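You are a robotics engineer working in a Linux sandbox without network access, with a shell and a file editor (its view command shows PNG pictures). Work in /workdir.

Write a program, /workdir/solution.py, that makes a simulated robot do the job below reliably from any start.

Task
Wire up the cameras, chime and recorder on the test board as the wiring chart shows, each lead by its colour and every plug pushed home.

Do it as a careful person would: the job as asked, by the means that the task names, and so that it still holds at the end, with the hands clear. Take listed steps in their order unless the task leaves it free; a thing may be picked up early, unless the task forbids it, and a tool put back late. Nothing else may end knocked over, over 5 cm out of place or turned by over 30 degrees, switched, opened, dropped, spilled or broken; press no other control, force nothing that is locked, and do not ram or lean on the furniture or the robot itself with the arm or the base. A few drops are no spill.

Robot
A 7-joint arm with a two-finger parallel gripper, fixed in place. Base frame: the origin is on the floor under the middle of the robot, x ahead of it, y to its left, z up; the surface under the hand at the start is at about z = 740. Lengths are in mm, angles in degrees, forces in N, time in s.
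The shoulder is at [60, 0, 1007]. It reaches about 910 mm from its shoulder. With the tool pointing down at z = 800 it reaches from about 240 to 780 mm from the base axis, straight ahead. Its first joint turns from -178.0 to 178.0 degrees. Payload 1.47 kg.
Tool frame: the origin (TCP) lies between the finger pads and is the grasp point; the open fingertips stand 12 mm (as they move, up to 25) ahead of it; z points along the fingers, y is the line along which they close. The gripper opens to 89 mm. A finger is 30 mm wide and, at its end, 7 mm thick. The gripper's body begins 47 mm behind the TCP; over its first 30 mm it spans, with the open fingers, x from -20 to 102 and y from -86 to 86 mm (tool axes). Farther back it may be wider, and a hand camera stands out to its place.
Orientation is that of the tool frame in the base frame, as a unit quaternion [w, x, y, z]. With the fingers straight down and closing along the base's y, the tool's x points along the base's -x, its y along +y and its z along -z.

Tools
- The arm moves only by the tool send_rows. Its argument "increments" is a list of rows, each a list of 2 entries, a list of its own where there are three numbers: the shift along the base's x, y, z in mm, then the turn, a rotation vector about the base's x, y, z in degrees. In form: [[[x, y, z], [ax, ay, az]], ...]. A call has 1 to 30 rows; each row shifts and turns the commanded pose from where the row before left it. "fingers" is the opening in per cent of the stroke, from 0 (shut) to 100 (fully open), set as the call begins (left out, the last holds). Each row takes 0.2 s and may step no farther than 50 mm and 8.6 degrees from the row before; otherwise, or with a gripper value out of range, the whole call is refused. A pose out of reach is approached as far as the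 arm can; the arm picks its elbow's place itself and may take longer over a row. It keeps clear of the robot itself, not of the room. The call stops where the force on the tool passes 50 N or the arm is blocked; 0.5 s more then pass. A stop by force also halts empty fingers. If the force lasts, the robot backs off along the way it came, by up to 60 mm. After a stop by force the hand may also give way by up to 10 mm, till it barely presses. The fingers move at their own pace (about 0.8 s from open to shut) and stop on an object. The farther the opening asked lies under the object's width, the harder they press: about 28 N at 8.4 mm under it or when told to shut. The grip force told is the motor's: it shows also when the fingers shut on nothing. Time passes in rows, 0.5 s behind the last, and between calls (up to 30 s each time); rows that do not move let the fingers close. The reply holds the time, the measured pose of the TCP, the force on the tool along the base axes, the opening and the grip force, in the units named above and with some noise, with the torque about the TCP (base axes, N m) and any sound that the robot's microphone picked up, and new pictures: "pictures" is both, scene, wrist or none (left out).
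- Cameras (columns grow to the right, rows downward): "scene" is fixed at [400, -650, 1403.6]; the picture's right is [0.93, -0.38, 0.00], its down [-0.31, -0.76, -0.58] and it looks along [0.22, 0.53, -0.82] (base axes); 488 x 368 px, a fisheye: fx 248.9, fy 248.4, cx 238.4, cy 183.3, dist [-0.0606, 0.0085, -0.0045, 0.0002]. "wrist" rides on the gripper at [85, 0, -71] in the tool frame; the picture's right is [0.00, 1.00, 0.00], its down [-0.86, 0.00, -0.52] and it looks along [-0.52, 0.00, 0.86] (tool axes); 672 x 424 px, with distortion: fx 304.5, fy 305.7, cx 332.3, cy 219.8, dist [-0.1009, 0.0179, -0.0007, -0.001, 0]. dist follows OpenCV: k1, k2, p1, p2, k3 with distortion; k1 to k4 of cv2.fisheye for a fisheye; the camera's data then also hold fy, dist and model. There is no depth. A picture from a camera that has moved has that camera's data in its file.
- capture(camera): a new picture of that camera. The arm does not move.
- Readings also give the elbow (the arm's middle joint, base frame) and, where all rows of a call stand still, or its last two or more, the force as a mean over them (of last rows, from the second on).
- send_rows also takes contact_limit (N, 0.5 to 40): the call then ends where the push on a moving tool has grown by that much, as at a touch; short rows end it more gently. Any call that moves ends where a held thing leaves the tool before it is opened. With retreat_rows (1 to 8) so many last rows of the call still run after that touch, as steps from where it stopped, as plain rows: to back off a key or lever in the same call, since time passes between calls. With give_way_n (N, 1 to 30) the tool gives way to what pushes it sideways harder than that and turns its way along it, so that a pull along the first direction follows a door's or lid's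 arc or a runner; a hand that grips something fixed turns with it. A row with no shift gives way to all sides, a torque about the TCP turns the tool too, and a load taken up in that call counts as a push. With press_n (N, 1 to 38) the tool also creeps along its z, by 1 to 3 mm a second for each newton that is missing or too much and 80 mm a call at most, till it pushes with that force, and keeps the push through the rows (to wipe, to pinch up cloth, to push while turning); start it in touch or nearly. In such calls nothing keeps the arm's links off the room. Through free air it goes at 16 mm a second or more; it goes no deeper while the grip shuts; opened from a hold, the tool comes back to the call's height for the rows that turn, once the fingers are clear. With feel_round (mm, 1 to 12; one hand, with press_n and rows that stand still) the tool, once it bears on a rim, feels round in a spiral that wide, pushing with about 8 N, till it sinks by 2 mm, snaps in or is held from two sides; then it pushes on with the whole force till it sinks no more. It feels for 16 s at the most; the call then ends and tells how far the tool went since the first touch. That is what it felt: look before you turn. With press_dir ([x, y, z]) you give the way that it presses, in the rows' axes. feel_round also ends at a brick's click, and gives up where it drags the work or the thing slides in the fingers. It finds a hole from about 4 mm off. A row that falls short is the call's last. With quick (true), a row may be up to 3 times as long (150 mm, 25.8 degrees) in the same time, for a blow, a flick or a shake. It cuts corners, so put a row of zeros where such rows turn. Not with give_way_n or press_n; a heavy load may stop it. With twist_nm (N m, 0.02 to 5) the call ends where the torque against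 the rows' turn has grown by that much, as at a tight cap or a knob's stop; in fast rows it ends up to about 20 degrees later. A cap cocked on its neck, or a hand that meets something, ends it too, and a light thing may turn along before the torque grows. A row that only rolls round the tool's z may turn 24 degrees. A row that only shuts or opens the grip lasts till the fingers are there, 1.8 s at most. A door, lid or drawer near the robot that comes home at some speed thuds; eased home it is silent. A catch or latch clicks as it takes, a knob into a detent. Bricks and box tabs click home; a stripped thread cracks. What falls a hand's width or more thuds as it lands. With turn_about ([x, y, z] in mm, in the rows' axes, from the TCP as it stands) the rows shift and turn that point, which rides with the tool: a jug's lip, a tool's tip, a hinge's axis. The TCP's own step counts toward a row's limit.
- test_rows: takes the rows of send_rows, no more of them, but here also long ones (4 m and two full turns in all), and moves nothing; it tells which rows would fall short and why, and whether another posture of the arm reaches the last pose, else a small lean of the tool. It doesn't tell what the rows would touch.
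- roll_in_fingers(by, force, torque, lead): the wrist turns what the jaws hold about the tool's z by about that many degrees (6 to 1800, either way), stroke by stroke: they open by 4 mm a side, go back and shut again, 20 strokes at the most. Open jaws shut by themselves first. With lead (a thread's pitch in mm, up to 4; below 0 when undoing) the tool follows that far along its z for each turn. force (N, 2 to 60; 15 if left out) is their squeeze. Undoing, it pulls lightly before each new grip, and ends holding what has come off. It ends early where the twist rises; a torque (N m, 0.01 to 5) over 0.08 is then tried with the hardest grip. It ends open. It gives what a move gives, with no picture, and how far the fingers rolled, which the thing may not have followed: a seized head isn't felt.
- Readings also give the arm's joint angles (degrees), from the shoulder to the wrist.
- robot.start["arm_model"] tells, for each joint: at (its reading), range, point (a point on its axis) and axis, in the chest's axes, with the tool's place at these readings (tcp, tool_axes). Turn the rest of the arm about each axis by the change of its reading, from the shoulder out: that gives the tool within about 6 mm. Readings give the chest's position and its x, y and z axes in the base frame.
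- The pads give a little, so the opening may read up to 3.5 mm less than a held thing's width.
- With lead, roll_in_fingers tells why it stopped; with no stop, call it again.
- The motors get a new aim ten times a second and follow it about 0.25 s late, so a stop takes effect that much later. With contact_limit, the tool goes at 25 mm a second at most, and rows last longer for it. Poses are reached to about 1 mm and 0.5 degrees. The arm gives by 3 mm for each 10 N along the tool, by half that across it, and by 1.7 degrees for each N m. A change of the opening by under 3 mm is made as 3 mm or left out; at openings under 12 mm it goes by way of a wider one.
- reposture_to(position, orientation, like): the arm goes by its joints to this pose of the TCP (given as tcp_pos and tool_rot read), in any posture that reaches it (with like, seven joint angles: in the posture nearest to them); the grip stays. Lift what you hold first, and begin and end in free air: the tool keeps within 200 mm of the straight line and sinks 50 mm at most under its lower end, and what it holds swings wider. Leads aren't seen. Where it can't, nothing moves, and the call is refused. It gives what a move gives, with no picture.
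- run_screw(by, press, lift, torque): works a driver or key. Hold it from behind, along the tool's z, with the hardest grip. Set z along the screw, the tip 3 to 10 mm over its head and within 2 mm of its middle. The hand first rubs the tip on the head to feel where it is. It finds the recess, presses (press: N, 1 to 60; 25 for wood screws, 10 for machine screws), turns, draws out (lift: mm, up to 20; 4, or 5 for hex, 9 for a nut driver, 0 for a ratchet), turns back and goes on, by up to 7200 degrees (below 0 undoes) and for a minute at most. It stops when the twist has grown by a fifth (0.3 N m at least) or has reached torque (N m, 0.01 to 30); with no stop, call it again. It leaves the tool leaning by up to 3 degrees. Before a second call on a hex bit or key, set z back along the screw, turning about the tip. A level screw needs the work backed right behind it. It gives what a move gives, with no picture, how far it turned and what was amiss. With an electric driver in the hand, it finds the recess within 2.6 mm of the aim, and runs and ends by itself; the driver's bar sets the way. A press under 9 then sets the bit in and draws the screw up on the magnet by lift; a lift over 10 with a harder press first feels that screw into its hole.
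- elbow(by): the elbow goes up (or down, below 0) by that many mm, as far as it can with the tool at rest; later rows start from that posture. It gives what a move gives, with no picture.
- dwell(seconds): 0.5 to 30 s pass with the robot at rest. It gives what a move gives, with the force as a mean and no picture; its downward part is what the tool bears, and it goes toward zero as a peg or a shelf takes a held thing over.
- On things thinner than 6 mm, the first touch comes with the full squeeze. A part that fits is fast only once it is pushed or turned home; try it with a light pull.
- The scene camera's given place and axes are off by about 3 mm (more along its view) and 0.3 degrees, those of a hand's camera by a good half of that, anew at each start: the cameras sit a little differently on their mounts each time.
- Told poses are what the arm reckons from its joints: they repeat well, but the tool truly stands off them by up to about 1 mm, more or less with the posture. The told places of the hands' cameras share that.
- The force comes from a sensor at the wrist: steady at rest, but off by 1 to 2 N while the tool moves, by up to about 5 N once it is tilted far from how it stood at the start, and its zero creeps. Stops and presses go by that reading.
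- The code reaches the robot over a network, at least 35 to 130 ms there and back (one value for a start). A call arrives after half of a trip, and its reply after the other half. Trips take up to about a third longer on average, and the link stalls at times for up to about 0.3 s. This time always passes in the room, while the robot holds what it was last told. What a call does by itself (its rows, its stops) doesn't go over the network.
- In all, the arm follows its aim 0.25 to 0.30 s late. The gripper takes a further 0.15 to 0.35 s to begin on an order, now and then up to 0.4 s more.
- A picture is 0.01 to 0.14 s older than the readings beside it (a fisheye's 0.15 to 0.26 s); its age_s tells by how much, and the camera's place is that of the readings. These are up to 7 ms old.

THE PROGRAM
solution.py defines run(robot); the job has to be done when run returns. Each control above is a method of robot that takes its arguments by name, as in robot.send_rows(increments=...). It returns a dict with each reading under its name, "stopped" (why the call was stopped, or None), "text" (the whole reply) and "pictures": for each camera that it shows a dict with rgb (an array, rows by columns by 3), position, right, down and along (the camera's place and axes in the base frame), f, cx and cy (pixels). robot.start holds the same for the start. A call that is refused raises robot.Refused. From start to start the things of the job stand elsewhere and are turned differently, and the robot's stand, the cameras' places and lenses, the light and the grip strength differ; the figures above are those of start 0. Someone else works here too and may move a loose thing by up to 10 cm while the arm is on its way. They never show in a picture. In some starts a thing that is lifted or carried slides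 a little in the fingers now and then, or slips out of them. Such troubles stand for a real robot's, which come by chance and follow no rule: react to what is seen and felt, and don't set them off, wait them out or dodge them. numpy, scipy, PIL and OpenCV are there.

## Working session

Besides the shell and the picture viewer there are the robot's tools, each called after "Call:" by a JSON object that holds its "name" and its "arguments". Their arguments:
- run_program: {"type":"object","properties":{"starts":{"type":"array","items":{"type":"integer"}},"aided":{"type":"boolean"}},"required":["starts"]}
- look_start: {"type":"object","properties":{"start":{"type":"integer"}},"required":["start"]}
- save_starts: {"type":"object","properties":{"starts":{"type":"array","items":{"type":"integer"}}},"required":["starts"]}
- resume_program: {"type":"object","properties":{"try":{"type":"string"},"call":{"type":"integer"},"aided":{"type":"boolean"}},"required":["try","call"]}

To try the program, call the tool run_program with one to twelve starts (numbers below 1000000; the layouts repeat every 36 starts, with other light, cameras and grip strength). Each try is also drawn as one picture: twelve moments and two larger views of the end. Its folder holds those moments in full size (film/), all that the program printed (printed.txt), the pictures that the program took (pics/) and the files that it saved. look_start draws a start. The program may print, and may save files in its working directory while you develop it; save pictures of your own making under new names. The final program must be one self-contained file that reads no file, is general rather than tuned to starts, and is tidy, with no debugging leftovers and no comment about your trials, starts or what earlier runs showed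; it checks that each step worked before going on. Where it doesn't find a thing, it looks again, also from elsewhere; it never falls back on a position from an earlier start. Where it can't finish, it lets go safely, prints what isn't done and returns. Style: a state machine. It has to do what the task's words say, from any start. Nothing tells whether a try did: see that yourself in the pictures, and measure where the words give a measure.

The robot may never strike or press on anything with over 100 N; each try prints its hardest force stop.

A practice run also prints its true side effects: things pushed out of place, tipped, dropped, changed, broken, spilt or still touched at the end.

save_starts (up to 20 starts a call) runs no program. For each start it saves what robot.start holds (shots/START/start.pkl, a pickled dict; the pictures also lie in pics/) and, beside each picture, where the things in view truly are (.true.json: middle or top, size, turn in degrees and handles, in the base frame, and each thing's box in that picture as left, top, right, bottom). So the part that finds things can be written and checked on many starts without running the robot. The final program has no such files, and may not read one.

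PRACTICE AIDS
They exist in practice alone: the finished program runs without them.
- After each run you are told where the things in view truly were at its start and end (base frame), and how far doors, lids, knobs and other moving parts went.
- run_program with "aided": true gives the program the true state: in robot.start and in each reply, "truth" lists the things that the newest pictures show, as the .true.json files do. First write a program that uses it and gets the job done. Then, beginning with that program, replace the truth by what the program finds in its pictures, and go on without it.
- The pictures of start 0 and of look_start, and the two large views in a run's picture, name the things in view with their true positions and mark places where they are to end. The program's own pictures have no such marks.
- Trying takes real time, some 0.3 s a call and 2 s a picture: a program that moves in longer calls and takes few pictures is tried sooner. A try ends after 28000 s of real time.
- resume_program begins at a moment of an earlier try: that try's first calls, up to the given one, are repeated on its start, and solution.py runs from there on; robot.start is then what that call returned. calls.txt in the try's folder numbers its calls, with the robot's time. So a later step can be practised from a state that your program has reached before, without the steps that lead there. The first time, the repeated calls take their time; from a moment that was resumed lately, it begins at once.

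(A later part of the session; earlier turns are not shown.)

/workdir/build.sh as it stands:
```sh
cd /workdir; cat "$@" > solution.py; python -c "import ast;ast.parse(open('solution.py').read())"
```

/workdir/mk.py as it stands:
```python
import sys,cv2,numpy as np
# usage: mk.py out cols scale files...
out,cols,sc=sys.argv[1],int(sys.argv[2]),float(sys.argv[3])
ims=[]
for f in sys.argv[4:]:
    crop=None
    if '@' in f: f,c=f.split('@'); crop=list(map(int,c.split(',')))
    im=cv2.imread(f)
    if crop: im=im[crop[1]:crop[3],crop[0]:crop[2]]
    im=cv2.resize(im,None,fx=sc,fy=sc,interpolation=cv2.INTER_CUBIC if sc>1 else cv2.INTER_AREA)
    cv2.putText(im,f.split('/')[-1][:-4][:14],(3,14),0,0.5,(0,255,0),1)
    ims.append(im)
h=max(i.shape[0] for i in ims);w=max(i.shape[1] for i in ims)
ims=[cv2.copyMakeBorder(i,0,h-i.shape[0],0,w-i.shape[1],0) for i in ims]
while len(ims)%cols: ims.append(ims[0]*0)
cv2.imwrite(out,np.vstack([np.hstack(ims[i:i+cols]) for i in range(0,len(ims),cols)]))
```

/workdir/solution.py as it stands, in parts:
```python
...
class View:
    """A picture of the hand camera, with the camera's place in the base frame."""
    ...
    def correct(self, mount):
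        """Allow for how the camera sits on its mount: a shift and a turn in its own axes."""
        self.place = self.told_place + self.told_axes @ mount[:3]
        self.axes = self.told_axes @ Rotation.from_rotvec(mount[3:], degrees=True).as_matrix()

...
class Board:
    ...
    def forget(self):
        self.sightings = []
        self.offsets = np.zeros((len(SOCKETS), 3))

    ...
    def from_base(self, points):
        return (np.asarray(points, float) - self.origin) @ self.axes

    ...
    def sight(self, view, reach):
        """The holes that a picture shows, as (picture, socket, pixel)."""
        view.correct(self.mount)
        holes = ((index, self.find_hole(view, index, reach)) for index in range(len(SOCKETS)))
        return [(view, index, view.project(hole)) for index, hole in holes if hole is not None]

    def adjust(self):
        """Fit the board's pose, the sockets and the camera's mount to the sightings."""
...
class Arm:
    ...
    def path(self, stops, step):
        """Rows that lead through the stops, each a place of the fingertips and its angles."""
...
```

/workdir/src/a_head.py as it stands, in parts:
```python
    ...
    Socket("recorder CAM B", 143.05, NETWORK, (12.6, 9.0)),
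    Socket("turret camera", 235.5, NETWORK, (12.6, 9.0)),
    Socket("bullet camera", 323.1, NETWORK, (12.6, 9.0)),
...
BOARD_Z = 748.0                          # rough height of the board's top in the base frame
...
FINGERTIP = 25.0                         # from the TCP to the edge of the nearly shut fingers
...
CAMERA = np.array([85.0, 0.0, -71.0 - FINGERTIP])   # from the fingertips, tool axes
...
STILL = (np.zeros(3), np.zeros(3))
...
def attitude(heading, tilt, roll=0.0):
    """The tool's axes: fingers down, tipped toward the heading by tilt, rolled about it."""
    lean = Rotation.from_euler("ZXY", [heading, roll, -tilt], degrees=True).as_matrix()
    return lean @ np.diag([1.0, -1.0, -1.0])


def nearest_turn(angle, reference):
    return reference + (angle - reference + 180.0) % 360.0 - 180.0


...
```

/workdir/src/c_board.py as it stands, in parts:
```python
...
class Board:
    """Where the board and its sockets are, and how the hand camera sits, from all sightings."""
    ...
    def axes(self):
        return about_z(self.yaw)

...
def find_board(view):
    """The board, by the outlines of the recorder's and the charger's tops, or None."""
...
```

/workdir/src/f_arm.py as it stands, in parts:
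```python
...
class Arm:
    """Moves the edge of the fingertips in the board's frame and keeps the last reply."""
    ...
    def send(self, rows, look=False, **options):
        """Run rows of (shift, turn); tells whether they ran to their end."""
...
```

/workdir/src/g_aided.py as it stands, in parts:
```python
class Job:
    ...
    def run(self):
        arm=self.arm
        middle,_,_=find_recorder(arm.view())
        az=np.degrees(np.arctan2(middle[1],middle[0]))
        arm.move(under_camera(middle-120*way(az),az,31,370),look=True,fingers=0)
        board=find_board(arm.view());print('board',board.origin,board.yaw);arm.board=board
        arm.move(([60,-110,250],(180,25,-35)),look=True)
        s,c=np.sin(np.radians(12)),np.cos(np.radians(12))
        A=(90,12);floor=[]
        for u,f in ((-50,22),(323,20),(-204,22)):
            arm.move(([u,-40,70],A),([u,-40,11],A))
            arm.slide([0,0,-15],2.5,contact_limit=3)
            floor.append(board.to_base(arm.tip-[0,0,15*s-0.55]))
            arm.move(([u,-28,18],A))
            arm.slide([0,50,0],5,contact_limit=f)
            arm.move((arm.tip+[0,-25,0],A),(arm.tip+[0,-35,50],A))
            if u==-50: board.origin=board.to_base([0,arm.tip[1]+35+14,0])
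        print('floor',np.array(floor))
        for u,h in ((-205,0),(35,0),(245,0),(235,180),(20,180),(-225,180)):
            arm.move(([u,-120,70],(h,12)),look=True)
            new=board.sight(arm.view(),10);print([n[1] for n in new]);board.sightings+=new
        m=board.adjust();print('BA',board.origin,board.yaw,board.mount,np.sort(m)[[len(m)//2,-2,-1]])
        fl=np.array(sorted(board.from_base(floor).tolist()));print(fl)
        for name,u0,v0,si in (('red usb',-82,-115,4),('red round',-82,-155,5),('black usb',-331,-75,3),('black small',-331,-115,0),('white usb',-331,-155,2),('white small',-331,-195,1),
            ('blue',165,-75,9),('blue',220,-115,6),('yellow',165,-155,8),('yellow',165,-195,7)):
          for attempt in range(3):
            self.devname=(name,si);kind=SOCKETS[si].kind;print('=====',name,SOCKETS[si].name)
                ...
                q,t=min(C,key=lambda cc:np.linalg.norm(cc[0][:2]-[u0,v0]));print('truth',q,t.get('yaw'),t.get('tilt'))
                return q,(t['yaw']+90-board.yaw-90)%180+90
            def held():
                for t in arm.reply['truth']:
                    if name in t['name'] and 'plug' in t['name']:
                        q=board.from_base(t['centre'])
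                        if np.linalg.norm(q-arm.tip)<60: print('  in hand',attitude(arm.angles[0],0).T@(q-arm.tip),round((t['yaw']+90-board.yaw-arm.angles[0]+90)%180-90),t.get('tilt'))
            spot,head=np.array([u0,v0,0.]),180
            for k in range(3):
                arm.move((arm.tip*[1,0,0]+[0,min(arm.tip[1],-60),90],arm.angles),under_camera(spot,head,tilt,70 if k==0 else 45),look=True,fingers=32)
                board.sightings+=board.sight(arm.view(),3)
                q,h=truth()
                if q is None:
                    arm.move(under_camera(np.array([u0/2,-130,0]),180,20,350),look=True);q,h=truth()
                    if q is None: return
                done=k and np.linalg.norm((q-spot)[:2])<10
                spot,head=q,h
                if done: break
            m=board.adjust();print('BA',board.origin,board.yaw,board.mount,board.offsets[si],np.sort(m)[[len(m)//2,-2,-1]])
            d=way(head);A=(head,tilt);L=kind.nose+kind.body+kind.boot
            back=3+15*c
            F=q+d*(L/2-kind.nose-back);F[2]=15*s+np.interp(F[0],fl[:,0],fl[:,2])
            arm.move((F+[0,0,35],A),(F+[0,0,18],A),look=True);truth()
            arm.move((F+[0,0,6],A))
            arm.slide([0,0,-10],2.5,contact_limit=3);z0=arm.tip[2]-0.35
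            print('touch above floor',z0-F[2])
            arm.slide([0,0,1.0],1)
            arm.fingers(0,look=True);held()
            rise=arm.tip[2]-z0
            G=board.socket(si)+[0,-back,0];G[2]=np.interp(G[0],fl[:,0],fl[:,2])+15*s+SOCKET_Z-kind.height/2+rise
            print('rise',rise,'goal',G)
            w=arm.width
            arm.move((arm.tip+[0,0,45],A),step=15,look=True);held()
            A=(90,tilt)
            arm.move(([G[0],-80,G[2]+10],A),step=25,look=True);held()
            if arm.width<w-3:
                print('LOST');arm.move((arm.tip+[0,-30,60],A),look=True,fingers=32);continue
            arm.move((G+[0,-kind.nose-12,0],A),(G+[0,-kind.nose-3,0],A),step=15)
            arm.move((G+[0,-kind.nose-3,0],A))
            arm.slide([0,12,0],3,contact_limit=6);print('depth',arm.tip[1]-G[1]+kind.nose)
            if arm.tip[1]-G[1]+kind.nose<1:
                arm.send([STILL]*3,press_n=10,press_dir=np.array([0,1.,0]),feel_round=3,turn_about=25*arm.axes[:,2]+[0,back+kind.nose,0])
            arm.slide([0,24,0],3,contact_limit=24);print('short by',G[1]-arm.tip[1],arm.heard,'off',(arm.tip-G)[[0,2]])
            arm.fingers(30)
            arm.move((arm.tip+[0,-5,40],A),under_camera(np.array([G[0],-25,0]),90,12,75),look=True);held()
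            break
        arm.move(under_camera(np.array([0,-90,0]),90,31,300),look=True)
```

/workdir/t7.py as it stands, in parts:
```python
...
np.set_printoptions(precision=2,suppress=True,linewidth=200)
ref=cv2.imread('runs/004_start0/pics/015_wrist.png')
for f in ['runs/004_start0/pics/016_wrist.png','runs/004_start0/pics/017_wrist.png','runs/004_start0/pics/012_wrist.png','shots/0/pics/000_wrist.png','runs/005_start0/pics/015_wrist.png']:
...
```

View /workdir/runs/010_start2/film.png

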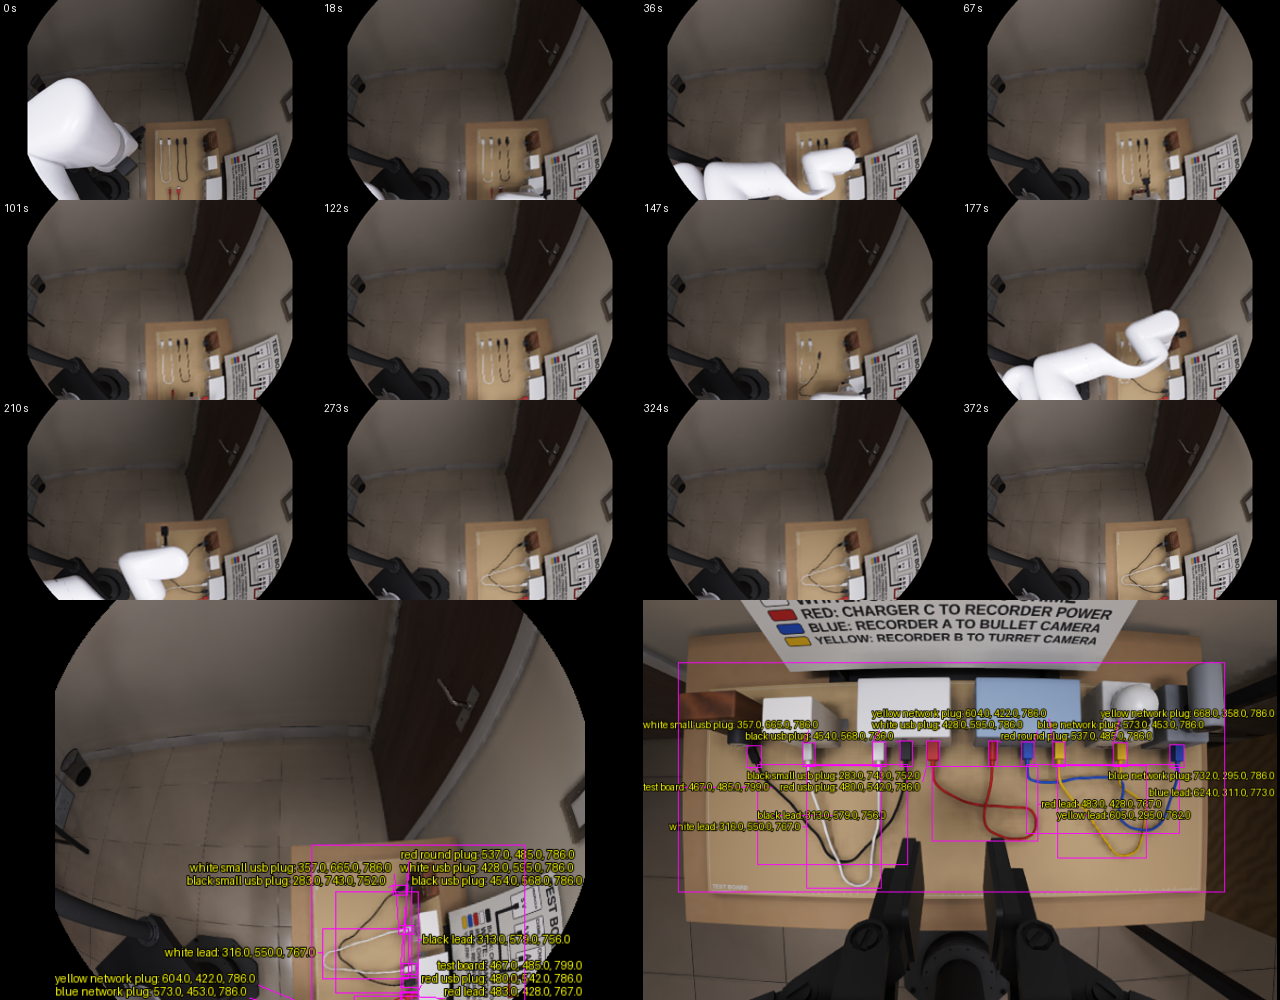

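```bash
cd /workdir; cat > pl.sh <<'E'
# usage: pl.sh rundir from_pattern nlines
grep -m1 -A$3 -E "$2" runs/$1/printed.txt | cut -c1-200 | sed -E 's/stopped in row ([0-9]+): the force on the tool chan.*/LIM\1/; s/ +/ /g'
E
sh pl.sh 010_start2 "===== black small" 30 | tail -16;  sh pl.sh 010_start2 "===== white small" 28 | tail -10; sh pl.sh 010_start2 "===== red round" 26 | tail -9; grep TEST runs/010_start2/printed.txt | head -1; ls runs/010_start2/pics | grep png | tr '\n' ' ' | sed 's/_wrist.png//g'
```

```text
 in hand [4.39 0. 0.93] -1 90
rise 1.2403950478767336 goal [-308.87 -17.61 39.56]
#79 t168 F[-262.9, -117.5, 50.1] A[168.0, 14.4, 0.1] w13.3 f[0, 0, 0] j[89, 13, 44, -62] PIC
 in hand [3.89 0.08 1.29] -1 90
#80 t172 F[-309.5, -79.9, 49.6] A[90.2, 13.9, -0.2] w13.3 f[0, 0, 0] j[74, 13, 47, 27] PIC
 in hand [4.33 0.39 0.83] 0 90
#81 t173 F[-307.4, -26.8, 39.0] A[89.7, 13.9, 0.3] w13.3 f[0, 0, 0] j[52, 14, 55, 26]
#82 t174 F[-310.3, -27.2, 39.8] A[90.2, 14.0, -0.2] w13.3 f[0, 0, -1] j[51, 14, 56, 26]
#83 t176 F[-310.1, -22.5, 39.3] A[90.2, 14.0, -0.2] w13.3 f[0, -2, 0] j[48, 14, 57, 26] LIM4
depth 1.6248656615905226
#84 t177 F[-309.7, -20.5, 38.3] A[90.2, 13.1, -0.1] w13.3 f[0, 0, -1] j[44, 14, 59, 26] LIM5
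short by 2.8963348367311177 off [-0.79 -1.31]
#85 t179 F[-309.7, -21.1, 39.7] A[90.1, 13.8, -0.1] w26.8 f[0, 0, 0] j[46, 14, 58, 26]
#86 t180 F[-308.7, -87.6, 75.0] A[89.8, 12.4, 0.3] w26.8 f[0, 0, 0] j[74, 12, 51, 28] PIC
===== white usb charger A
#87 t184 F[-267.7, -155.1, 70.3] A[180.3, 12.0, -0.2] w26.8 f[0, 0, 0] j[94, 11, 48, -70] PIC
#111 t225 F[-203.4, -27.7, 38.3] A[90.1, 12.2, -0.1] w13.3 f[0, 0, 0] j[73, 16, 47, 15]
#112 t226 F[-203.9, -26.7, 40.2] A[90.0, 11.6, -0.1] w13.3 f[0, 0, 0] j[72, 16, 48, 15]
#113 t228 F[-204.7, -23.5, 39.3] A[90.0, 11.6, 0.0] w13.3 f[0, -2, 0] j[70, 16, 49, 15] LIM4
depth 0.671414056999236
#114 t245 F[-203.7, -20.6, 39.2] A[90.0, 11.7, 1.0] w12.7 f[3, -9, 1] j[70, 15, 49, 15] the tool went since the first touch: [2.7, 0.8, -0.2]
#115 t247 F[-203.4, -14.2, 37.7] A[90.0, 10.0, -0.1] w13.3 f[2, -6, 2] j[63, 15, 54, 16] heard: snap LIM7
short by -3.4119063088913997 : snap off [ 0.58 -1.44]
#116 t249 F[-203.3, -14.2, 37.7] A[90.0, 10.3, -0.1] w26.8 f[0, 0, 0] j[64, 15, 53, 16]
#117 t251 F[-204.1, -87.8, 74.5] A[90.0, 12.0, -0.0] w26.8 f[0, 0, 0] j[92, 11, 43, 18] PIC
===== blue bullet camera
 in hand [ 5.65 0.2 -1.64] 1 84
#49 t119 F[51.1, -30.3, 37.0] A[90.4, 12.0, 0.2] w10.8 f[0, 0, 0] j[92, 22, 39, -13]
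#50 t120 F[50.9, -30.4, 38.2] A[89.7, 12.0, -0.4] w10.8 f[0, 0, -1] j[92, 21, 39, -12]
#51 t122 F[51.6, -23.6, 37.6] A[89.7, 11.9, -0.3] w10.8 f[1, 2, -1] j[90, 21, 40, -12] LIM4
depth 3.5774754146831356
#52 t124 F[51.8, -15.9, 34.8] A[89.7, 10.1, -0.3] w10.8 f[1, 3, -2] j[85, 20, 44, -11] heard: snap LIM8
short by -1.7642032701420085 : snap off [ 0.78 -3.06]
#53 t126 F[51.8, -15.9, 34.8] A[89.7, 10.1, -0.3] w26.8 f[0, 0, -1] j[85, 20, 44, -11]
#54 t127 F[50.8, -88.6, 74.6] A[90.2, 12.0, 0.2] w26.8 f[0, 0, 0] j[108, 17, 36, -11] PIC
TEST dict_keys(['stopped', 'text', 'would fall short', 'truth', 'pictures']) would fall short: row 1 (row 1: the arm is stretched; short by 14.0 mm and 0.0 degrees; no clear posture reaches the last pose from here; it does with the tool turned by [30.0, 0.0, 5.0] degrees about the base axes)
000_scene.png 000 001 003 024 026 027 028 030 031 032 034 035 040 041 042 051 053 054 055 060 061 063 070 071 073 074 078 080 081 088 091 093 094 098 099 101 108 109 110 111 116 117 118 125 126 128 129 133 134 135 144 146 147 148 153 154 155 162 163 164 165 170 171 172 178 180 181 182 186 187 188 196 198 199 200 204 205 206 213 214 
```

```bash
cd /workdir; python mk.py tmp/a.png 3 0.8 $(ls runs/010_start2/pics/*wrist.png | sed -n '2,16p')
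```

```text
(no output)
```

View /workdir/tmp/a.png

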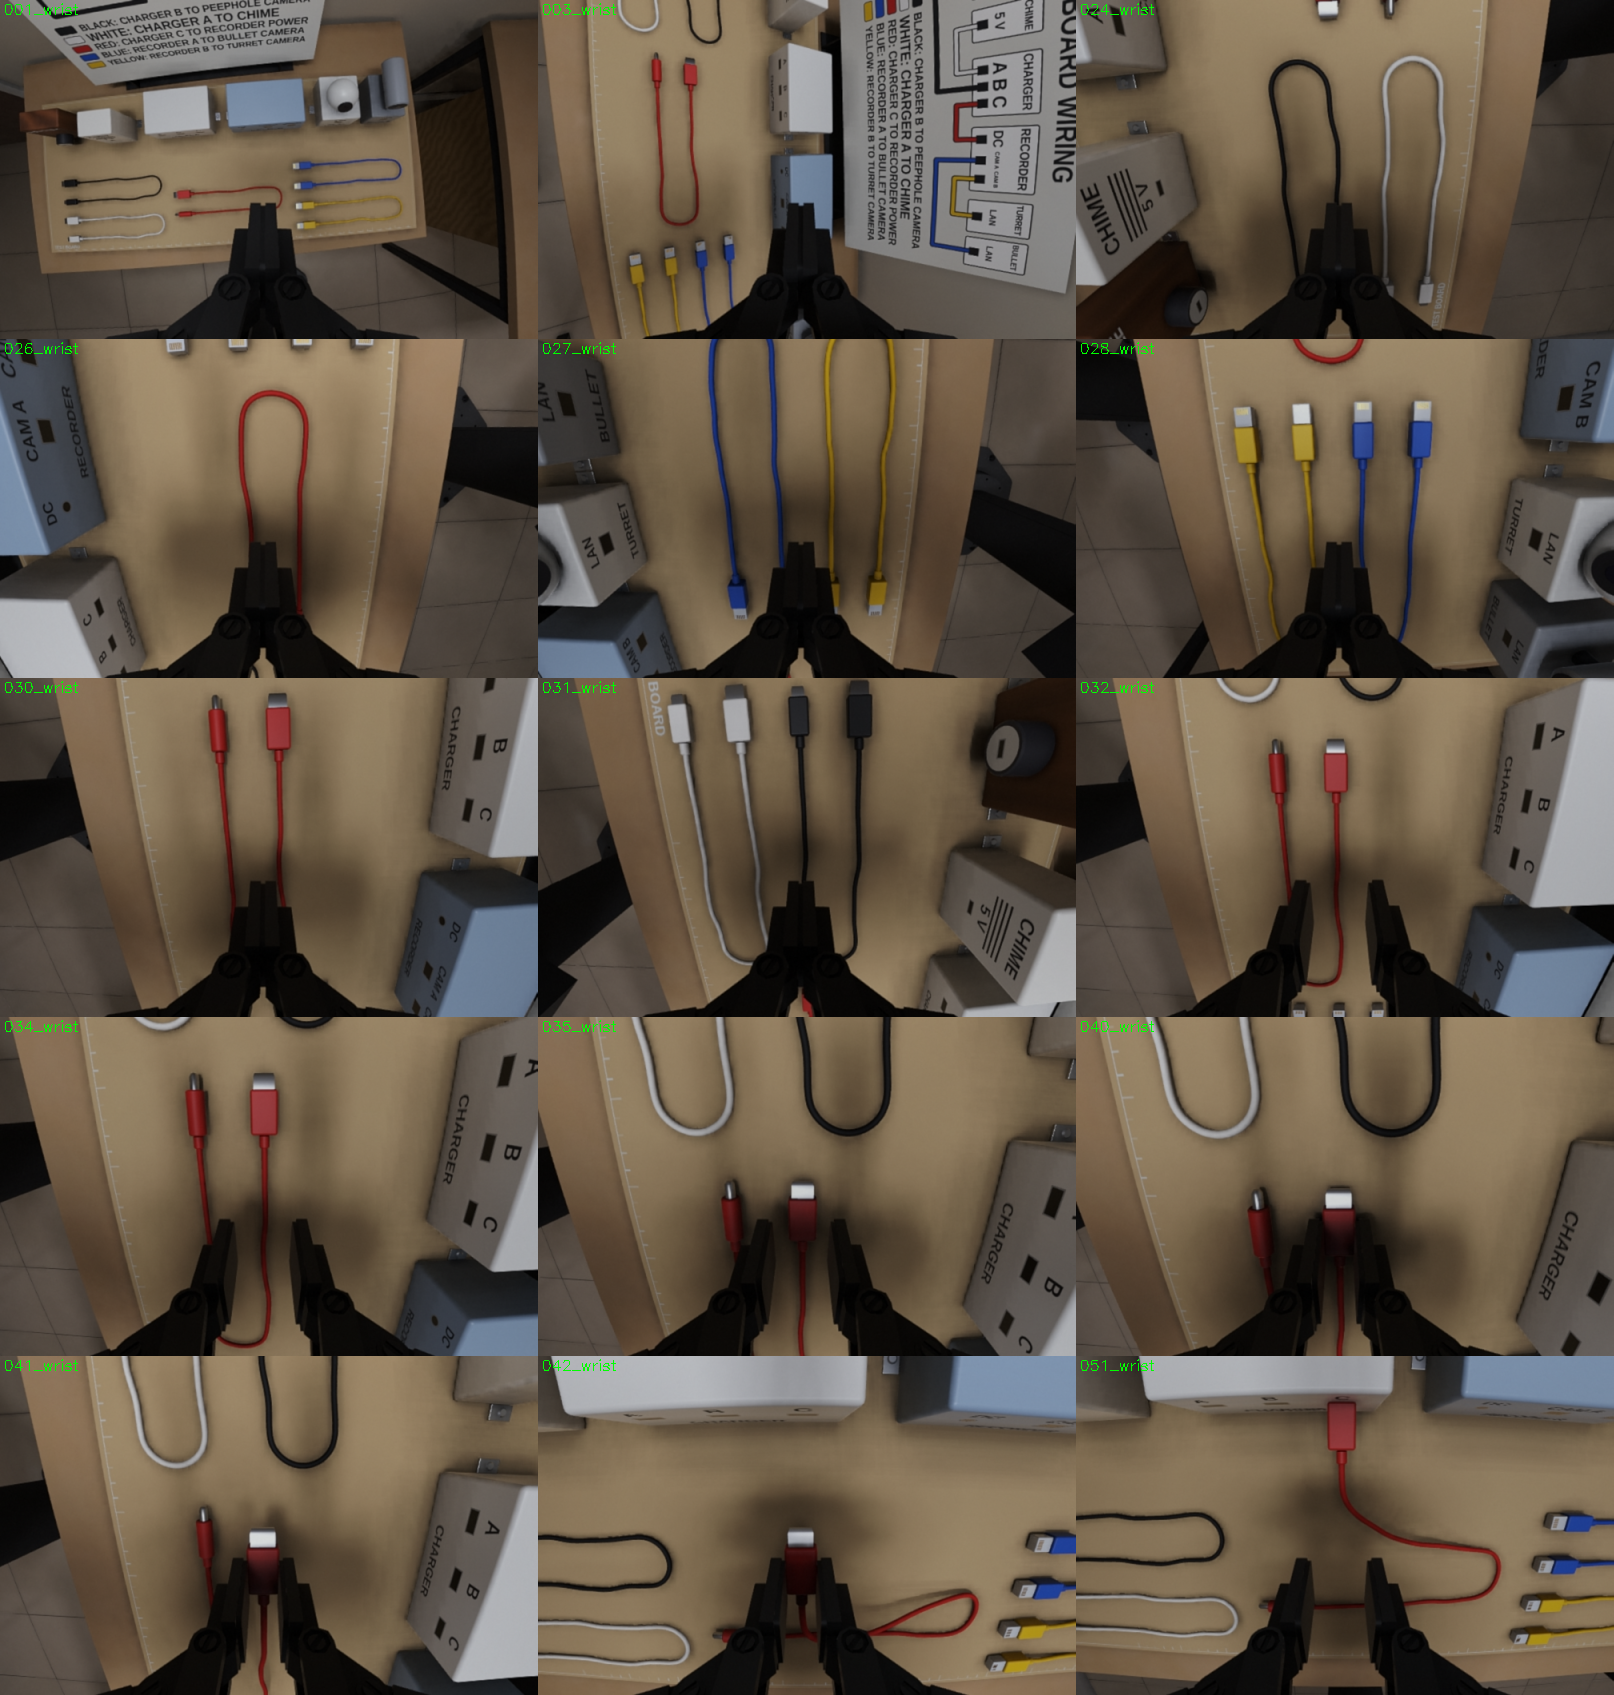

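```bash
cd /workdir; sed -n '36,46p' runs/010_start2/calls.txt | cut -c1-330; wc runs/010_start2/calls.txt; ls runs/010_start2
```

```text
36 95.6 s send_rows
37 97.7 s send_rows
38 99.2 s send_rows
39 100.8 s send_rows
40 104.6 s send_rows
41 106.1 s send_rows
42 107.8 s send_rows
43 108.7 s send_rows
44 110.2 s send_rows
45 111.1 s send_rows
46 112.6 s send_rows
 180  720 3812 runs/010_start2/calls.txt
calls.txt
film
film.png
log.pkl
pics
printed.txt
solution.py
```

```bash
cd /workdir; cat > src/x1.py <<'E'
def run(robot):
    np.set_printoptions(precision=1,suppress=True,sign='+')
    arm=Arm(robot);arm.board=Board([509,530,748],-45)
    cmd={'p':arm.tip-25*arm.axes[:,2],'R':arm.axes}
    def go(F,A,step=40,still=0,**kw):
        R=attitude(*A);p=np.array(F,float)-25*R[:,2]
        rv=Rotation.from_matrix(R@cmd['R'].T).as_rotvec(degrees=True)
        n=1+int(max(np.linalg.norm(p-cmd['p'])/step,np.linalg.norm(rv)/7))
        arm.send([((p-cmd['p'])/n,rv/n)]*n+[STILL]*still,**kw);cmd['p'],cmd['R']=p,R
        return np.r_[arm.tip-F,arm.angles-[*A,0]]
    print(go([0,-120,200],(160,12),fingers=15))
    for u in (-309,-30,235):
        print('U',u)
        for rep in range(3):
            print('far ',go([u+(rep-1)*90,-150,60+rep*20],(120+20*rep,12)))
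            print('pre ',go([u,-90,48],(90,12),step=25))
            if rep==0:
                print('zero',go([u,-90,48],(90,12)));print('zero',go([u,-90,48],(90,12),still=5))
                for v in (-70,-60,-50,-45,-40,-37,-34): print(v,go([u,v,38],(90,12),step=10))
            if rep==1:
                for v in (-60,-45,-34): print(v,go([u,v,38],(90,12),step=15))
            if rep==2:
                print(-60,go([u,-60,38],(90,12),step=15))
                for v in (-46,-34): print(v,'slow',go([u,v,38],(90,12),step=3,contact_limit=6))
E
sh build.sh src/a_head.py src/b_view.py src/c_board.py src/f_arm.py src/x1.py
```

```text
(no output)
```

Call:
{"name": "run_program", "arguments": {"starts": [2], "aided": true}}

```text
start 2: the program ran to its end; ended at 102 s after 64 calls; force stops 0; side effects: wr board is still touched; picture: runs/011_start2/film.png
truly, at the start (base frame, mm): black lead middle [278.0, 612.0, 750.0]; black usb plug middle [214.0, 708.0, 752.0], turned 43.0 degrees; black small usb plug middle [185.0, 681.0, 752.0], turned 43.0 degrees; white lead middle [219.0, 557.0, 750.0]; white usb plug middle [155.0, 654.0, 752.0], turned 43.0 degrees; white small usb plug middle [126.0, 626.0, 752.0], turned 43.0 degrees; red lead middle [420.0, 402.0, 750.0]; red usb plug middle [356.0, 499.0, 752.0], turned 43.0 degrees; red round plug middle [327.0, 472.0, 753.0], turned 43.0 degrees; blue lead middle [620.0, 248.0, 751.0]; blue network plug middle [554.0, 347.0, 754.0], turned 43.0 degrees; blue network plug middle [525.0, 319.0, 754.0], turned 43.0 degrees; yellow lead middle [561.0, 193.0, 751.0]; yellow network plug middle [496.0, 292.0, 754.0], turned 43.0 degrees; yellow network plug middle [467.0, 264.0, 754.0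], turned 43.0 degrees
truly, at the end (base frame, mm): black lead middle [278.0, 612.0, 750.0]; black usb plug middle [214.0, 708.0, 752.0], turned 43.0 degrees; black small usb plug middle [185.0, 681.0, 752.0], turned 43.0 degrees; white lead middle [219.0, 557.0, 750.0]; white usb plug middle [155.0, 654.0, 752.0], turned 43.0 degrees; white small usb plug middle [126.0, 626.0, 752.0], turned 43.0 degrees; red lead middle [420.0, 402.0, 750.0]; red usb plug middle [356.0, 499.0, 752.0], turned 43.0 degrees; red round plug middle [327.0, 472.0, 754.0], turned 43.0 degrees; blue lead middle [620.0, 248.0, 751.0]; blue network plug middle [554.0, 347.0, 754.0], turned 43.0 degrees; blue network plug middle [525.0, 319.0, 754.0], turned 43.0 degrees; yellow lead middle [561.0, 193.0, 751.0]; yellow network plug middle [496.0, 292.0, 754.0], turned 43.0 degrees; yellow network plug middle [467.0, 264.0, 754.0], turned 43.0 degrees; test board middle [452.0, 477.0, 799.0], turned -47.0 degrees
[+0.5 +0.6 -0.1 +0.3 -0.  -0. ]
U -309
far  [+0.5 +1.1 +1.  +0.2 -0.1 -0. ]
pre  [-0.1 +0.3 +0.8 -0.  -0.1 +0.3]
zero [-0.4 +0.  -0.2 +0.1 +0.  +0.2]
zero [-0.3 +0.1 -0.2 +0.1 +0.  +0.2]
-70 [-0.  +0.  +0.2 +0.1 +0.  +0.2]
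-60 [+0.2 -0.3 -0.3 +0.1 +0.  +0.2]
-50 [-0.1 -0.9 -0.7 +0.1 -0.1 +0.2]
-45 [+0.  -0.1 +0.  +0.1 +0.  +0.2]
-40 [-0.4 -0.2 -0.3 +0.1 +0.  +0.2]
-37 [+0.2 -0.2 -0.5 +0.1 +0.  +0.2]
-34 [+0.2 +0.1 +0.1 +0.1 +0.  +0.2]
far  [-0.2 +0.2 -0.4 +0.1 +0.3 -0.2]
pre  [-0.7 +0.5 -0.1 -0.1 +0.2 +0.1]
-60 [+0.3 +1.  -0.3 +0.  +0.  -0. ]
-45 [-0.1 +0.5 -0.3 +0.2 +0.  -0. ]
-34 [-0.2 +0.7 -0.1 +0.2 +0.  -0. ]
far  [-0.2 +0.6 -0.6 -0.1 +0.3 -0.2]
pre  [-0.4 +0.7 +0.2 +0.1 +0.3 -0. ]
-60 [+0.1 +1.1 +0.4 +0.1 +0.2 +0.1]
-46 slow [+0.1 +1.2 -0.1 +0.1 +0.2 +0.1]
-34 slow [-0.2 +0.1 -0.4 +0.1 +0.2 +0.1]
U -30
far  [+0.6 -0.2 +0.7 -0.2 +0.1 -0. ]
pre  [+0.6 +0.8 +0.1 +0.1 +0.2 -0.1]
zero [+0.2 +0.6 -0.3 +0.2 +0.2 -0.2]
zero [+0.2 +0.6 -0.2 +0.2 +0.2 -0.2]
-70 [+0.2 +0.3 -0.  +0.2 +0.2 -0.2]
-60 [-0.1 +0.4 +0.2 +0.2 +0.2 -0.3]
-50 [+0.1 -0.6 +0.2 +0.2 +0.2 -0.2]
-45 [+0.  +0.2 +0.3 +0.2 +0.2 -0.2]
-40 [-0.  +0.6 +0.5 +0.2 +0.2 -0.2]
-37 [+0.2 +0.4 -0.  +0.2 +0.2 -0.2]
-34 [-0.1 -0.1 +0.5 +0.2 +0.2 -0.2]
far  [+0.  -0.2 -0.4 +0.1 -0.2 +0. ]
pre  [-0.3 +0.3 -0.8 -0.1 -0.1 +0. ]
-60 [-0.1 +0.5 +0.  -0.1 -0.1 +0. ]
-45 [+0.2 +0.2 -0.2 -0.1 -0.1 +0. ]
-34 [+0.2 +0.1 -0.4 -0.1 -0.1 +0. ]
far  [+0.1 +0.6 -0.8 -0.1 -0.1 +0.1]
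pre  [+0.6 +0.7 -0.7 +0.  -0.2 +0.1]
-60 [-0.6 +0.8 -0.1 +0.1 -0.  +0.1]
-46 slow [+0.5 +0.9 -0.5 +0.1 -0.2 +0.1]
-34 slow [+0.1 +1.3 -0.9 +0.1 -0.2 +0.1]
U 235
far  [-1.2 +0.1 +0.2 +0.1 +0.1 -0.1]
pre  [+0.3 +0.8 +0.3 +0.1 -0.2 +0.2]
zero [-0.3 +0.2 +0.4 +0.2 -0.1 +0.2]
zero [-0.3 +0.2 +0.4 +0.2 -0.1 +0.2]
-70 [-0.3 +0.7 -0.4 +0.2 -0.2 +0.2]
-60 [+0.2 +0.3 -0.5 +0.2 -0.2 +0.2]
-50 [+0.5 +0.2 +0.  +0.2 -0.2 +0.2]
-45 [-0.7 +0.4 +0.5 +0.2 -0.1 +0.2]
-40 [-0.7 +0.2 +0.3 +0.2 -0.2 +0.2]
-37 [-0.5 -0.9 +0.5 +0.2 -0.2 +0.2]
-34 [+0.5 -3.8 +0.3 +0.1 -0.7 +0.2]
far  [-0.4 +0.2 -0.8 -0.1 +0.1 -0.3]
pre  [+0.1 +0.9 +0.2 +0.  -0.  +0.1]
-60 [-0.2 +0.7 -0.8 +0.2 -0.1 +0.2]
-45 [-0.5 +0.6 -0.2 +0.2 -0.  +0.1]
-34 [-0.1 -3.6 -0.5 +0.1 -0.5 +0.2]
far  [-0.8 +1.9 -0.6 -0.1 +0.1 -0.3]
pre  [+0.1 +0.6 -0.7 +0.  -0.1 +0. ]
-60 [-0.3 +0.6 -0.6 +0.  -0.1 +0. ]
-46 slow [-0.1 +1.9 -0.  +0.1 +0.1 -0. ]
-34 slow [+0.3 -3.8 -0.8 -0.1 -0.4 +0.1]
```

```bash
cd /workdir; cat runs/011_start2/printed.txt
```

```text
[+0.5 +0.6 -0.1 +0.3 -0.  -0. ]
U -309
far  [+0.5 +1.1 +1.  +0.2 -0.1 -0. ]
pre  [-0.1 +0.3 +0.8 -0.  -0.1 +0.3]
zero [-0.4 +0.  -0.2 +0.1 +0.  +0.2]
zero [-0.3 +0.1 -0.2 +0.1 +0.  +0.2]
-70 [-0.  +0.  +0.2 +0.1 +0.  +0.2]
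-60 [+0.2 -0.3 -0.3 +0.1 +0.  +0.2]
-50 [-0.1 -0.9 -0.7 +0.1 -0.1 +0.2]
-45 [+0.  -0.1 +0.  +0.1 +0.  +0.2]
-40 [-0.4 -0.2 -0.3 +0.1 +0.  +0.2]
-37 [+0.2 -0.2 -0.5 +0.1 +0.  +0.2]
-34 [+0.2 +0.1 +0.1 +0.1 +0.  +0.2]
far  [-0.2 +0.2 -0.4 +0.1 +0.3 -0.2]
pre  [-0.7 +0.5 -0.1 -0.1 +0.2 +0.1]
-60 [+0.3 +1.  -0.3 +0.  +0.  -0. ]
-45 [-0.1 +0.5 -0.3 +0.2 +0.  -0. ]
-34 [-0.2 +0.7 -0.1 +0.2 +0.  -0. ]
far  [-0.2 +0.6 -0.6 -0.1 +0.3 -0.2]
pre  [-0.4 +0.7 +0.2 +0.1 +0.3 -0. ]
-60 [+0.1 +1.1 +0.4 +0.1 +0.2 +0.1]
-46 slow [+0.1 +1.2 -0.1 +0.1 +0.2 +0.1]
-34 slow [-0.2 +0.1 -0.4 +0.1 +0.2 +0.1]
U -30
far  [+0.6 -0.2 +0.7 -0.2 +0.1 -0. ]
pre  [+0.6 +0.8 +0.1 +0.1 +0.2 -0.1]
zero [+0.2 +0.6 -0.3 +0.2 +0.2 -0.2]
zero [+0.2 +0.6 -0.2 +0.2 +0.2 -0.2]
-70 [+0.2 +0.3 -0.  +0.2 +0.2 -0.2]
-60 [-0.1 +0.4 +0.2 +0.2 +0.2 -0.3]
-50 [+0.1 -0.6 +0.2 +0.2 +0.2 -0.2]
-45 [+0.  +0.2 +0.3 +0.2 +0.2 -0.2]
-40 [-0.  +0.6 +0.5 +0.2 +0.2 -0.2]
-37 [+0.2 +0.4 -0.  +0.2 +0.2 -0.2]
-34 [-0.1 -0.1 +0.5 +0.2 +0.2 -0.2]
far  [+0.  -0.2 -0.4 +0.1 -0.2 +0. ]
pre  [-0.3 +0.3 -0.8 -0.1 -0.1 +0. ]
-60 [-0.1 +0.5 +0.  -0.1 -0.1 +0. ]
-45 [+0.2 +0.2 -0.2 -0.1 -0.1 +0. ]
-34 [+0.2 +0.1 -0.4 -0.1 -0.1 +0. ]
far  [+0.1 +0.6 -0.8 -0.1 -0.1 +0.1]
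pre  [+0.6 +0.7 -0.7 +0.  -0.2 +0.1]
-60 [-0.6 +0.8 -0.1 +0.1 -0.  +0.1]
-46 slow [+0.5 +0.9 -0.5 +0.1 -0.2 +0.1]
-34 slow [+0.1 +1.3 -0.9 +0.1 -0.2 +0.1]
U 235
far  [-1.2 +0.1 +0.2 +0.1 +0.1 -0.1]
pre  [+0.3 +0.8 +0.3 +0.1 -0.2 +0.2]
zero [-0.3 +0.2 +0.4 +0.2 -0.1 +0.2]
zero [-0.3 +0.2 +0.4 +0.2 -0.1 +0.2]
-70 [-0.3 +0.7 -0.4 +0.2 -0.2 +0.2]
-60 [+0.2 +0.3 -0.5 +0.2 -0.2 +0.2]
-50 [+0.5 +0.2 +0.  +0.2 -0.2 +0.2]
-45 [-0.7 +0.4 +0.5 +0.2 -0.1 +0.2]
-40 [-0.7 +0.2 +0.3 +0.2 -0.2 +0.2]
-37 [-0.5 -0.9 +0.5 +0.2 -0.2 +0.2]
-34 [+0.5 -3.8 +0.3 +0.1 -0.7 +0.2]
far  [-0.4 +0.2 -0.8 -0.1 +0.1 -0.3]
pre  [+0.1 +0.9 +0.2 +0.  -0.  +0.1]
-60 [-0.2 +0.7 -0.8 +0.2 -0.1 +0.2]
-45 [-0.5 +0.6 -0.2 +0.2 -0.  +0.1]
-34 [-0.1 -3.6 -0.5 +0.1 -0.5 +0.2]
far  [-0.8 +1.9 -0.6 -0.1 +0.1 -0.3]
pre  [+0.1 +0.6 -0.7 +0.  -0.1 +0. ]
-60 [-0.3 +0.6 -0.6 +0.  -0.1 +0. ]
-46 slow [-0.1 +1.9 -0.  +0.1 +0.1 -0. ]
-34 slow [+0.3 -3.8 -0.8 -0.1 -0.4 +0.1]
```

```bash
cd /workdir
cat > dv.py <<'E'
import pickle,json,glob,os,time,sys
def load(*parts):
    return ''.join(open(f'/workdir/src/{p}.py').read() for p in parts)
exec(load(*[p for p in ('a_head','b_view','c_board','d_chart','e_plugs') if os.path.exists(f'/workdir/src/{p}.py')]))
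np.set_printoptions(precision=2,suppress=True,linewidth=200)
def pic(f):
    d=json.load(open(f[:-4]+'.json'));d['rgb']=cv2.imread(f)[...,::-1];return d
def entries(run):
    """(log entry, View) for each picture of a run"""
    log=pickle.load(open(f'/workdir/runs/{run}/log.pkl','rb'));fs=sorted(glob.glob(f'/workdir/runs/{run}/pics/*wrist.png'),key=lambda f:int(os.path.basename(f).split('_')[0]))
    es=[e for e in log if 'wrist' in e['pic']]
    if len(es)!=len(fs): print('mismatch',len(es),len(fs))
    for e,f in zip(es,fs): e['file']=f
    return es,log
def board_of(e):
    o,y,m,off=e['board'];b=Board(o,y);b.mount=m.copy();b.offsets=off.copy();return b
def view_of(e,b=None):
    v=View(pic(e['file']))
    if b is not None: v.correct(b.mount)
    return v
def tool_of(e,b):
    w,x,y,z=e['tool_rot'];R=b.axes.T@Rotation.from_quat([x,y,z,w]).as_matrix()
    return b.from_base(e['tcp_pos'])+25*R[:,2],R
E
sed -i 's/"turret camera", 235.5/"turret camera", 233.5/' src/a_head.py
cat > t13.py <<'E'
from dv import *
for run in sys.argv[1:]:
    es,log=entries(run);b=board_of(log[-1]);b.forget()
    for e in es[3:]:
        F,R=tool_of(e,b)
        if abs(R[1,0])<.6 and F[2]<100: b.sightings+=b.sight(view_of(e),5)
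    m=b.adjust();print(run,np.bincount([s[1] for s in b.sightings]),b.origin,b.yaw,b.mount,np.percentile(m,[50,90,100]));print(b.offsets.T)
E
python t13.py 010_start2
```

```text
010_start2 [12 11  6  8  6  6  6  9 10  2] [509.08 529.73 748.39] -44.998960231841494 [ 1.19 -1.06 -0.87 -0.02  0.05  0.12] [0.4  0.72 1.39]
[[-0.01 -0.08 -0.07  0.01  0.1   0.09  0.24  0.14 -0.33 -0.11]
 [-0.08 -0.05  0.07  0.16  0.11 -0.12 -0.03 -0.1   0.02  0.02]
 [ 0.03 -0.01 -0.08 -0.21 -0.1   0.11  0.07  0.17  0.03 -0.  ]]
```

```bash
cd /workdir; sed -i 's/"turret camera", 233.5/"turret camera", 233.0/' src/a_head.py
cat > src/f_arm.py <<'E'
# ---------------------------------------------------------------- the arm

class Arm:
    """Moves the edge of the fingertips in the board's frame and keeps the last reply.

    Rows add to the commanded pose, and the arm settles a little off that pose each time, so
    moves start from a running estimate of the commanded pose and not from a single reading.
    """

    def __init__(self, robot):
        self.robot, self.reply = robot, robot.start
        self.board = Board([0.0, 0.0, BOARD_Z], 0.0)
        self.heard = ""
        self.aim, self.aim_turn = self.measured()
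        self.readings = 1

    def measured(self):
        w, x, y, z = self.reply["tool_rot"]
        return np.array(self.reply["tcp_pos"], float), Rotation.from_quat([x, y, z, w])

    def in_board(self, tcp, turn):
        """The fingertips' place and the angles; the joints tell the heading's whole turn."""
        axes = self.board.axes.T @ turn.as_matrix()
        heading, roll, pitch = Rotation.from_matrix(axes @ attitude(0, 0)).as_euler("ZXY", degrees=True)
        joints = self.reply["joint angles"]
        wound = joints[0] + joints[2] - joints[4] - joints[6] - self.board.yaw
        return (self.board.from_base(tcp) + FINGERTIP * axes[:, 2],
                np.array([nearest_turn(heading, wound), -pitch, roll]))

    @property
    def tip(self):
        return self.in_board(*self.measured())[0]

    @property
    def angles(self):
        return self.in_board(*self.measured())[1]

    @property
    def width(self):
        return self.reply["gripper_width"]

    def increments(self, rows):
        return [[(self.board.axes @ part).tolist() for part in row] for row in rows]

    def send(self, rows, look=False, **options):
        """Run rows of (shift, turn); tells whether they ran to their end."""
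        for key in ("press_dir", "turn_about"):
            if key in options:
                options[key] = (self.board.axes @ options[key]).tolist()
        if look:
            options["pictures"] = "wrist"
        increments = self.increments(rows)
        self.reply = self.robot.send_rows(increments=increments, **options)
        self.heard = self.reply["text"].partition("heard")[2].split("\n")[0]
        for shift, turn in increments:
            self.aim = self.aim + shift
            self.aim_turn = Rotation.from_rotvec(turn, degrees=True) * self.aim_turn
        tcp, turn = self.measured()
        astray = self.reply["stopped"] or "press_n" in options or np.linalg.norm(tcp - self.aim) > 4.0
        self.readings = 1 if astray else min(self.readings + 1, 8)
        self.aim = self.aim + (tcp - self.aim) / self.readings
        self.aim_turn = Rotation.from_rotvec((turn * self.aim_turn.inv()).as_rotvec() / self.readings) * self.aim_turn
        return not self.reply["stopped"]

    def path(self, stops, step):
        """Rows that lead through the stops, each a place of the fingertips and its angles."""
        tip, angles = self.in_board(self.aim, self.aim_turn)
        rows, axes = [], attitude(*angles)
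        tcp = tip - FINGERTIP * axes[:, 2]
        for goal, goal_angles in stops:
            shift = np.asarray(goal, float) - tip
            turn = np.append(goal_angles, 0.0)[:3] - angles
            count = 1 + int(max(np.linalg.norm(shift) / step, np.linalg.norm(turn) / 7.5))
            for _ in range(count):
                tip, angles = tip + shift / count, angles + turn / count
                new_axes = attitude(*angles)
                new_tcp = tip - FINGERTIP * new_axes[:, 2]
                rows.append((new_tcp - tcp, Rotation.from_matrix(new_axes @ axes.T).as_rotvec(degrees=True)))
                tcp, axes = new_tcp, new_axes
        return rows

    def move(self, *stops, step=40.0, look=False, **options):
        rows = self.path(stops, step) + [STILL] * look
        while len(rows) > 30:
            if not self.send(rows[:30], **options):
                return False
            rows = rows[30:]
        return self.send(rows, look=look, **options)

    def slide(self, shift, step, **options):
        """A straight move without a turn."""
        count = int(np.ceil(np.linalg.norm(shift) / step))
        return self.send([(np.asarray(shift, float) / count, np.zeros(3))] * count, **options)

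    def fingers(self, opening, look=False):
        self.send([STILL] * 2, fingers=opening, look=look)

    def reaches(self, *stops):
        return "would fall short" not in self.robot.test_rows(increments=self.increments(self.path(stops, 1e3)[:30]))["text"]

    def view(self):
        """The picture of the last reply, or a new one."""
        pictures = self.reply.get("pictures") or {}
        if "wrist" not in pictures:
            pictures = self.robot.capture(camera="wrist")["pictures"]
        view = View(pictures["wrist"])
        view.correct(self.board.mount)
        return view


def under_camera(spot, heading, tilt, height):
    """The stop that has the fingertips at this height and the camera right over the spot."""
    tip = np.append(np.asarray(spot)[:2] - (attitude(heading, tilt) @ CAMERA)[:2], height)
    return tip, (heading, tilt)


E
python - <<'E'
s=open('/workdir/src/g_aided.py').read()
s=s.replace("([60,-110,250],(180,25,-35))","([0,-130,260],(180,28,-38))")
s=s.replace("""        print('floor',np.array(floor))
""","""        arm.move(under_camera([0,-70],90,31,330),look=True)
        board=find_board(arm.view());print('board',board.origin,board.yaw);arm.board=board
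""")
s=s.replace("z0=arm.tip[2]-0.35","z0=arm.tip[2]+0.35")
s=s.replace("""            arm.slide([0,0,1.0],1)
""","""            z0=min(z0,F[2]+.5)
            arm.slide([0,0,0.8],1)
""")
s=s.replace("for k in range(3):\n                arm.move((arm.tip*[1,0,0]+[0,min(arm.tip[1],-60),90],arm.angles),under_camera(spot,head,tilt,70 if k==0 else 45),look=True,fingers=32)","for k in range(3):\n                arm.move(under_camera(spot,head,tilt,60),look=True,fingers=32)")
s=s.replace("done=k and np.linalg.norm((q-spot)[:2])<10","done=np.linalg.norm((q-spot)[:2])<15")
i=s.index("            arm.move((G+[0,-kind.nose-12,0]");j=s.index("            arm.fingers(30)")
s=s[:i]+"""            arm.move((G+[0,-kind.nose-14,0],A),(G+[0,-kind.nose-4,0],A),step=15)
            for tr,off in enumerate(([0,0,0],[0,0,-.8],[0,0,.8],[1,0,0],[-1,0,0])):
                if tr: arm.move((G+off+[0,-kind.nose-4,0],A),step=15)
                arm.slide([0,12,0],3,contact_limit=7);depth=arm.tip[1]-G[1]+kind.nose;print('depth',round(depth,1),'off',(arm.tip-G)[[0,2]])
                if depth>1.2: break
            else:
                arm.send([STILL]*3,press_n=12,press_dir=np.array([0,1.,0]),feel_round=3,turn_about=25*attitude(*A)[:,2]+[0,back+kind.nose,0])
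            for f in (22,26,30):
                if 'snap' in arm.heard: break
                arm.slide([0,24,0],3,contact_limit=f);print('short by',round(G[1]-arm.tip[1],1),arm.heard,'off',(arm.tip-G)[[0,2]])
"""+s[j:]
s=s.replace("([G[0],-80,G[2]+10],A)","([G[0],-95,G[2]+10],A)")
open('/workdir/src/g_aided.py','w').write(s)
E
sh build.sh src/a_head.py src/b_view.py src/c_board.py src/f_arm.py src/g_aided.py src/dev.py
```

```text
(no output)
```

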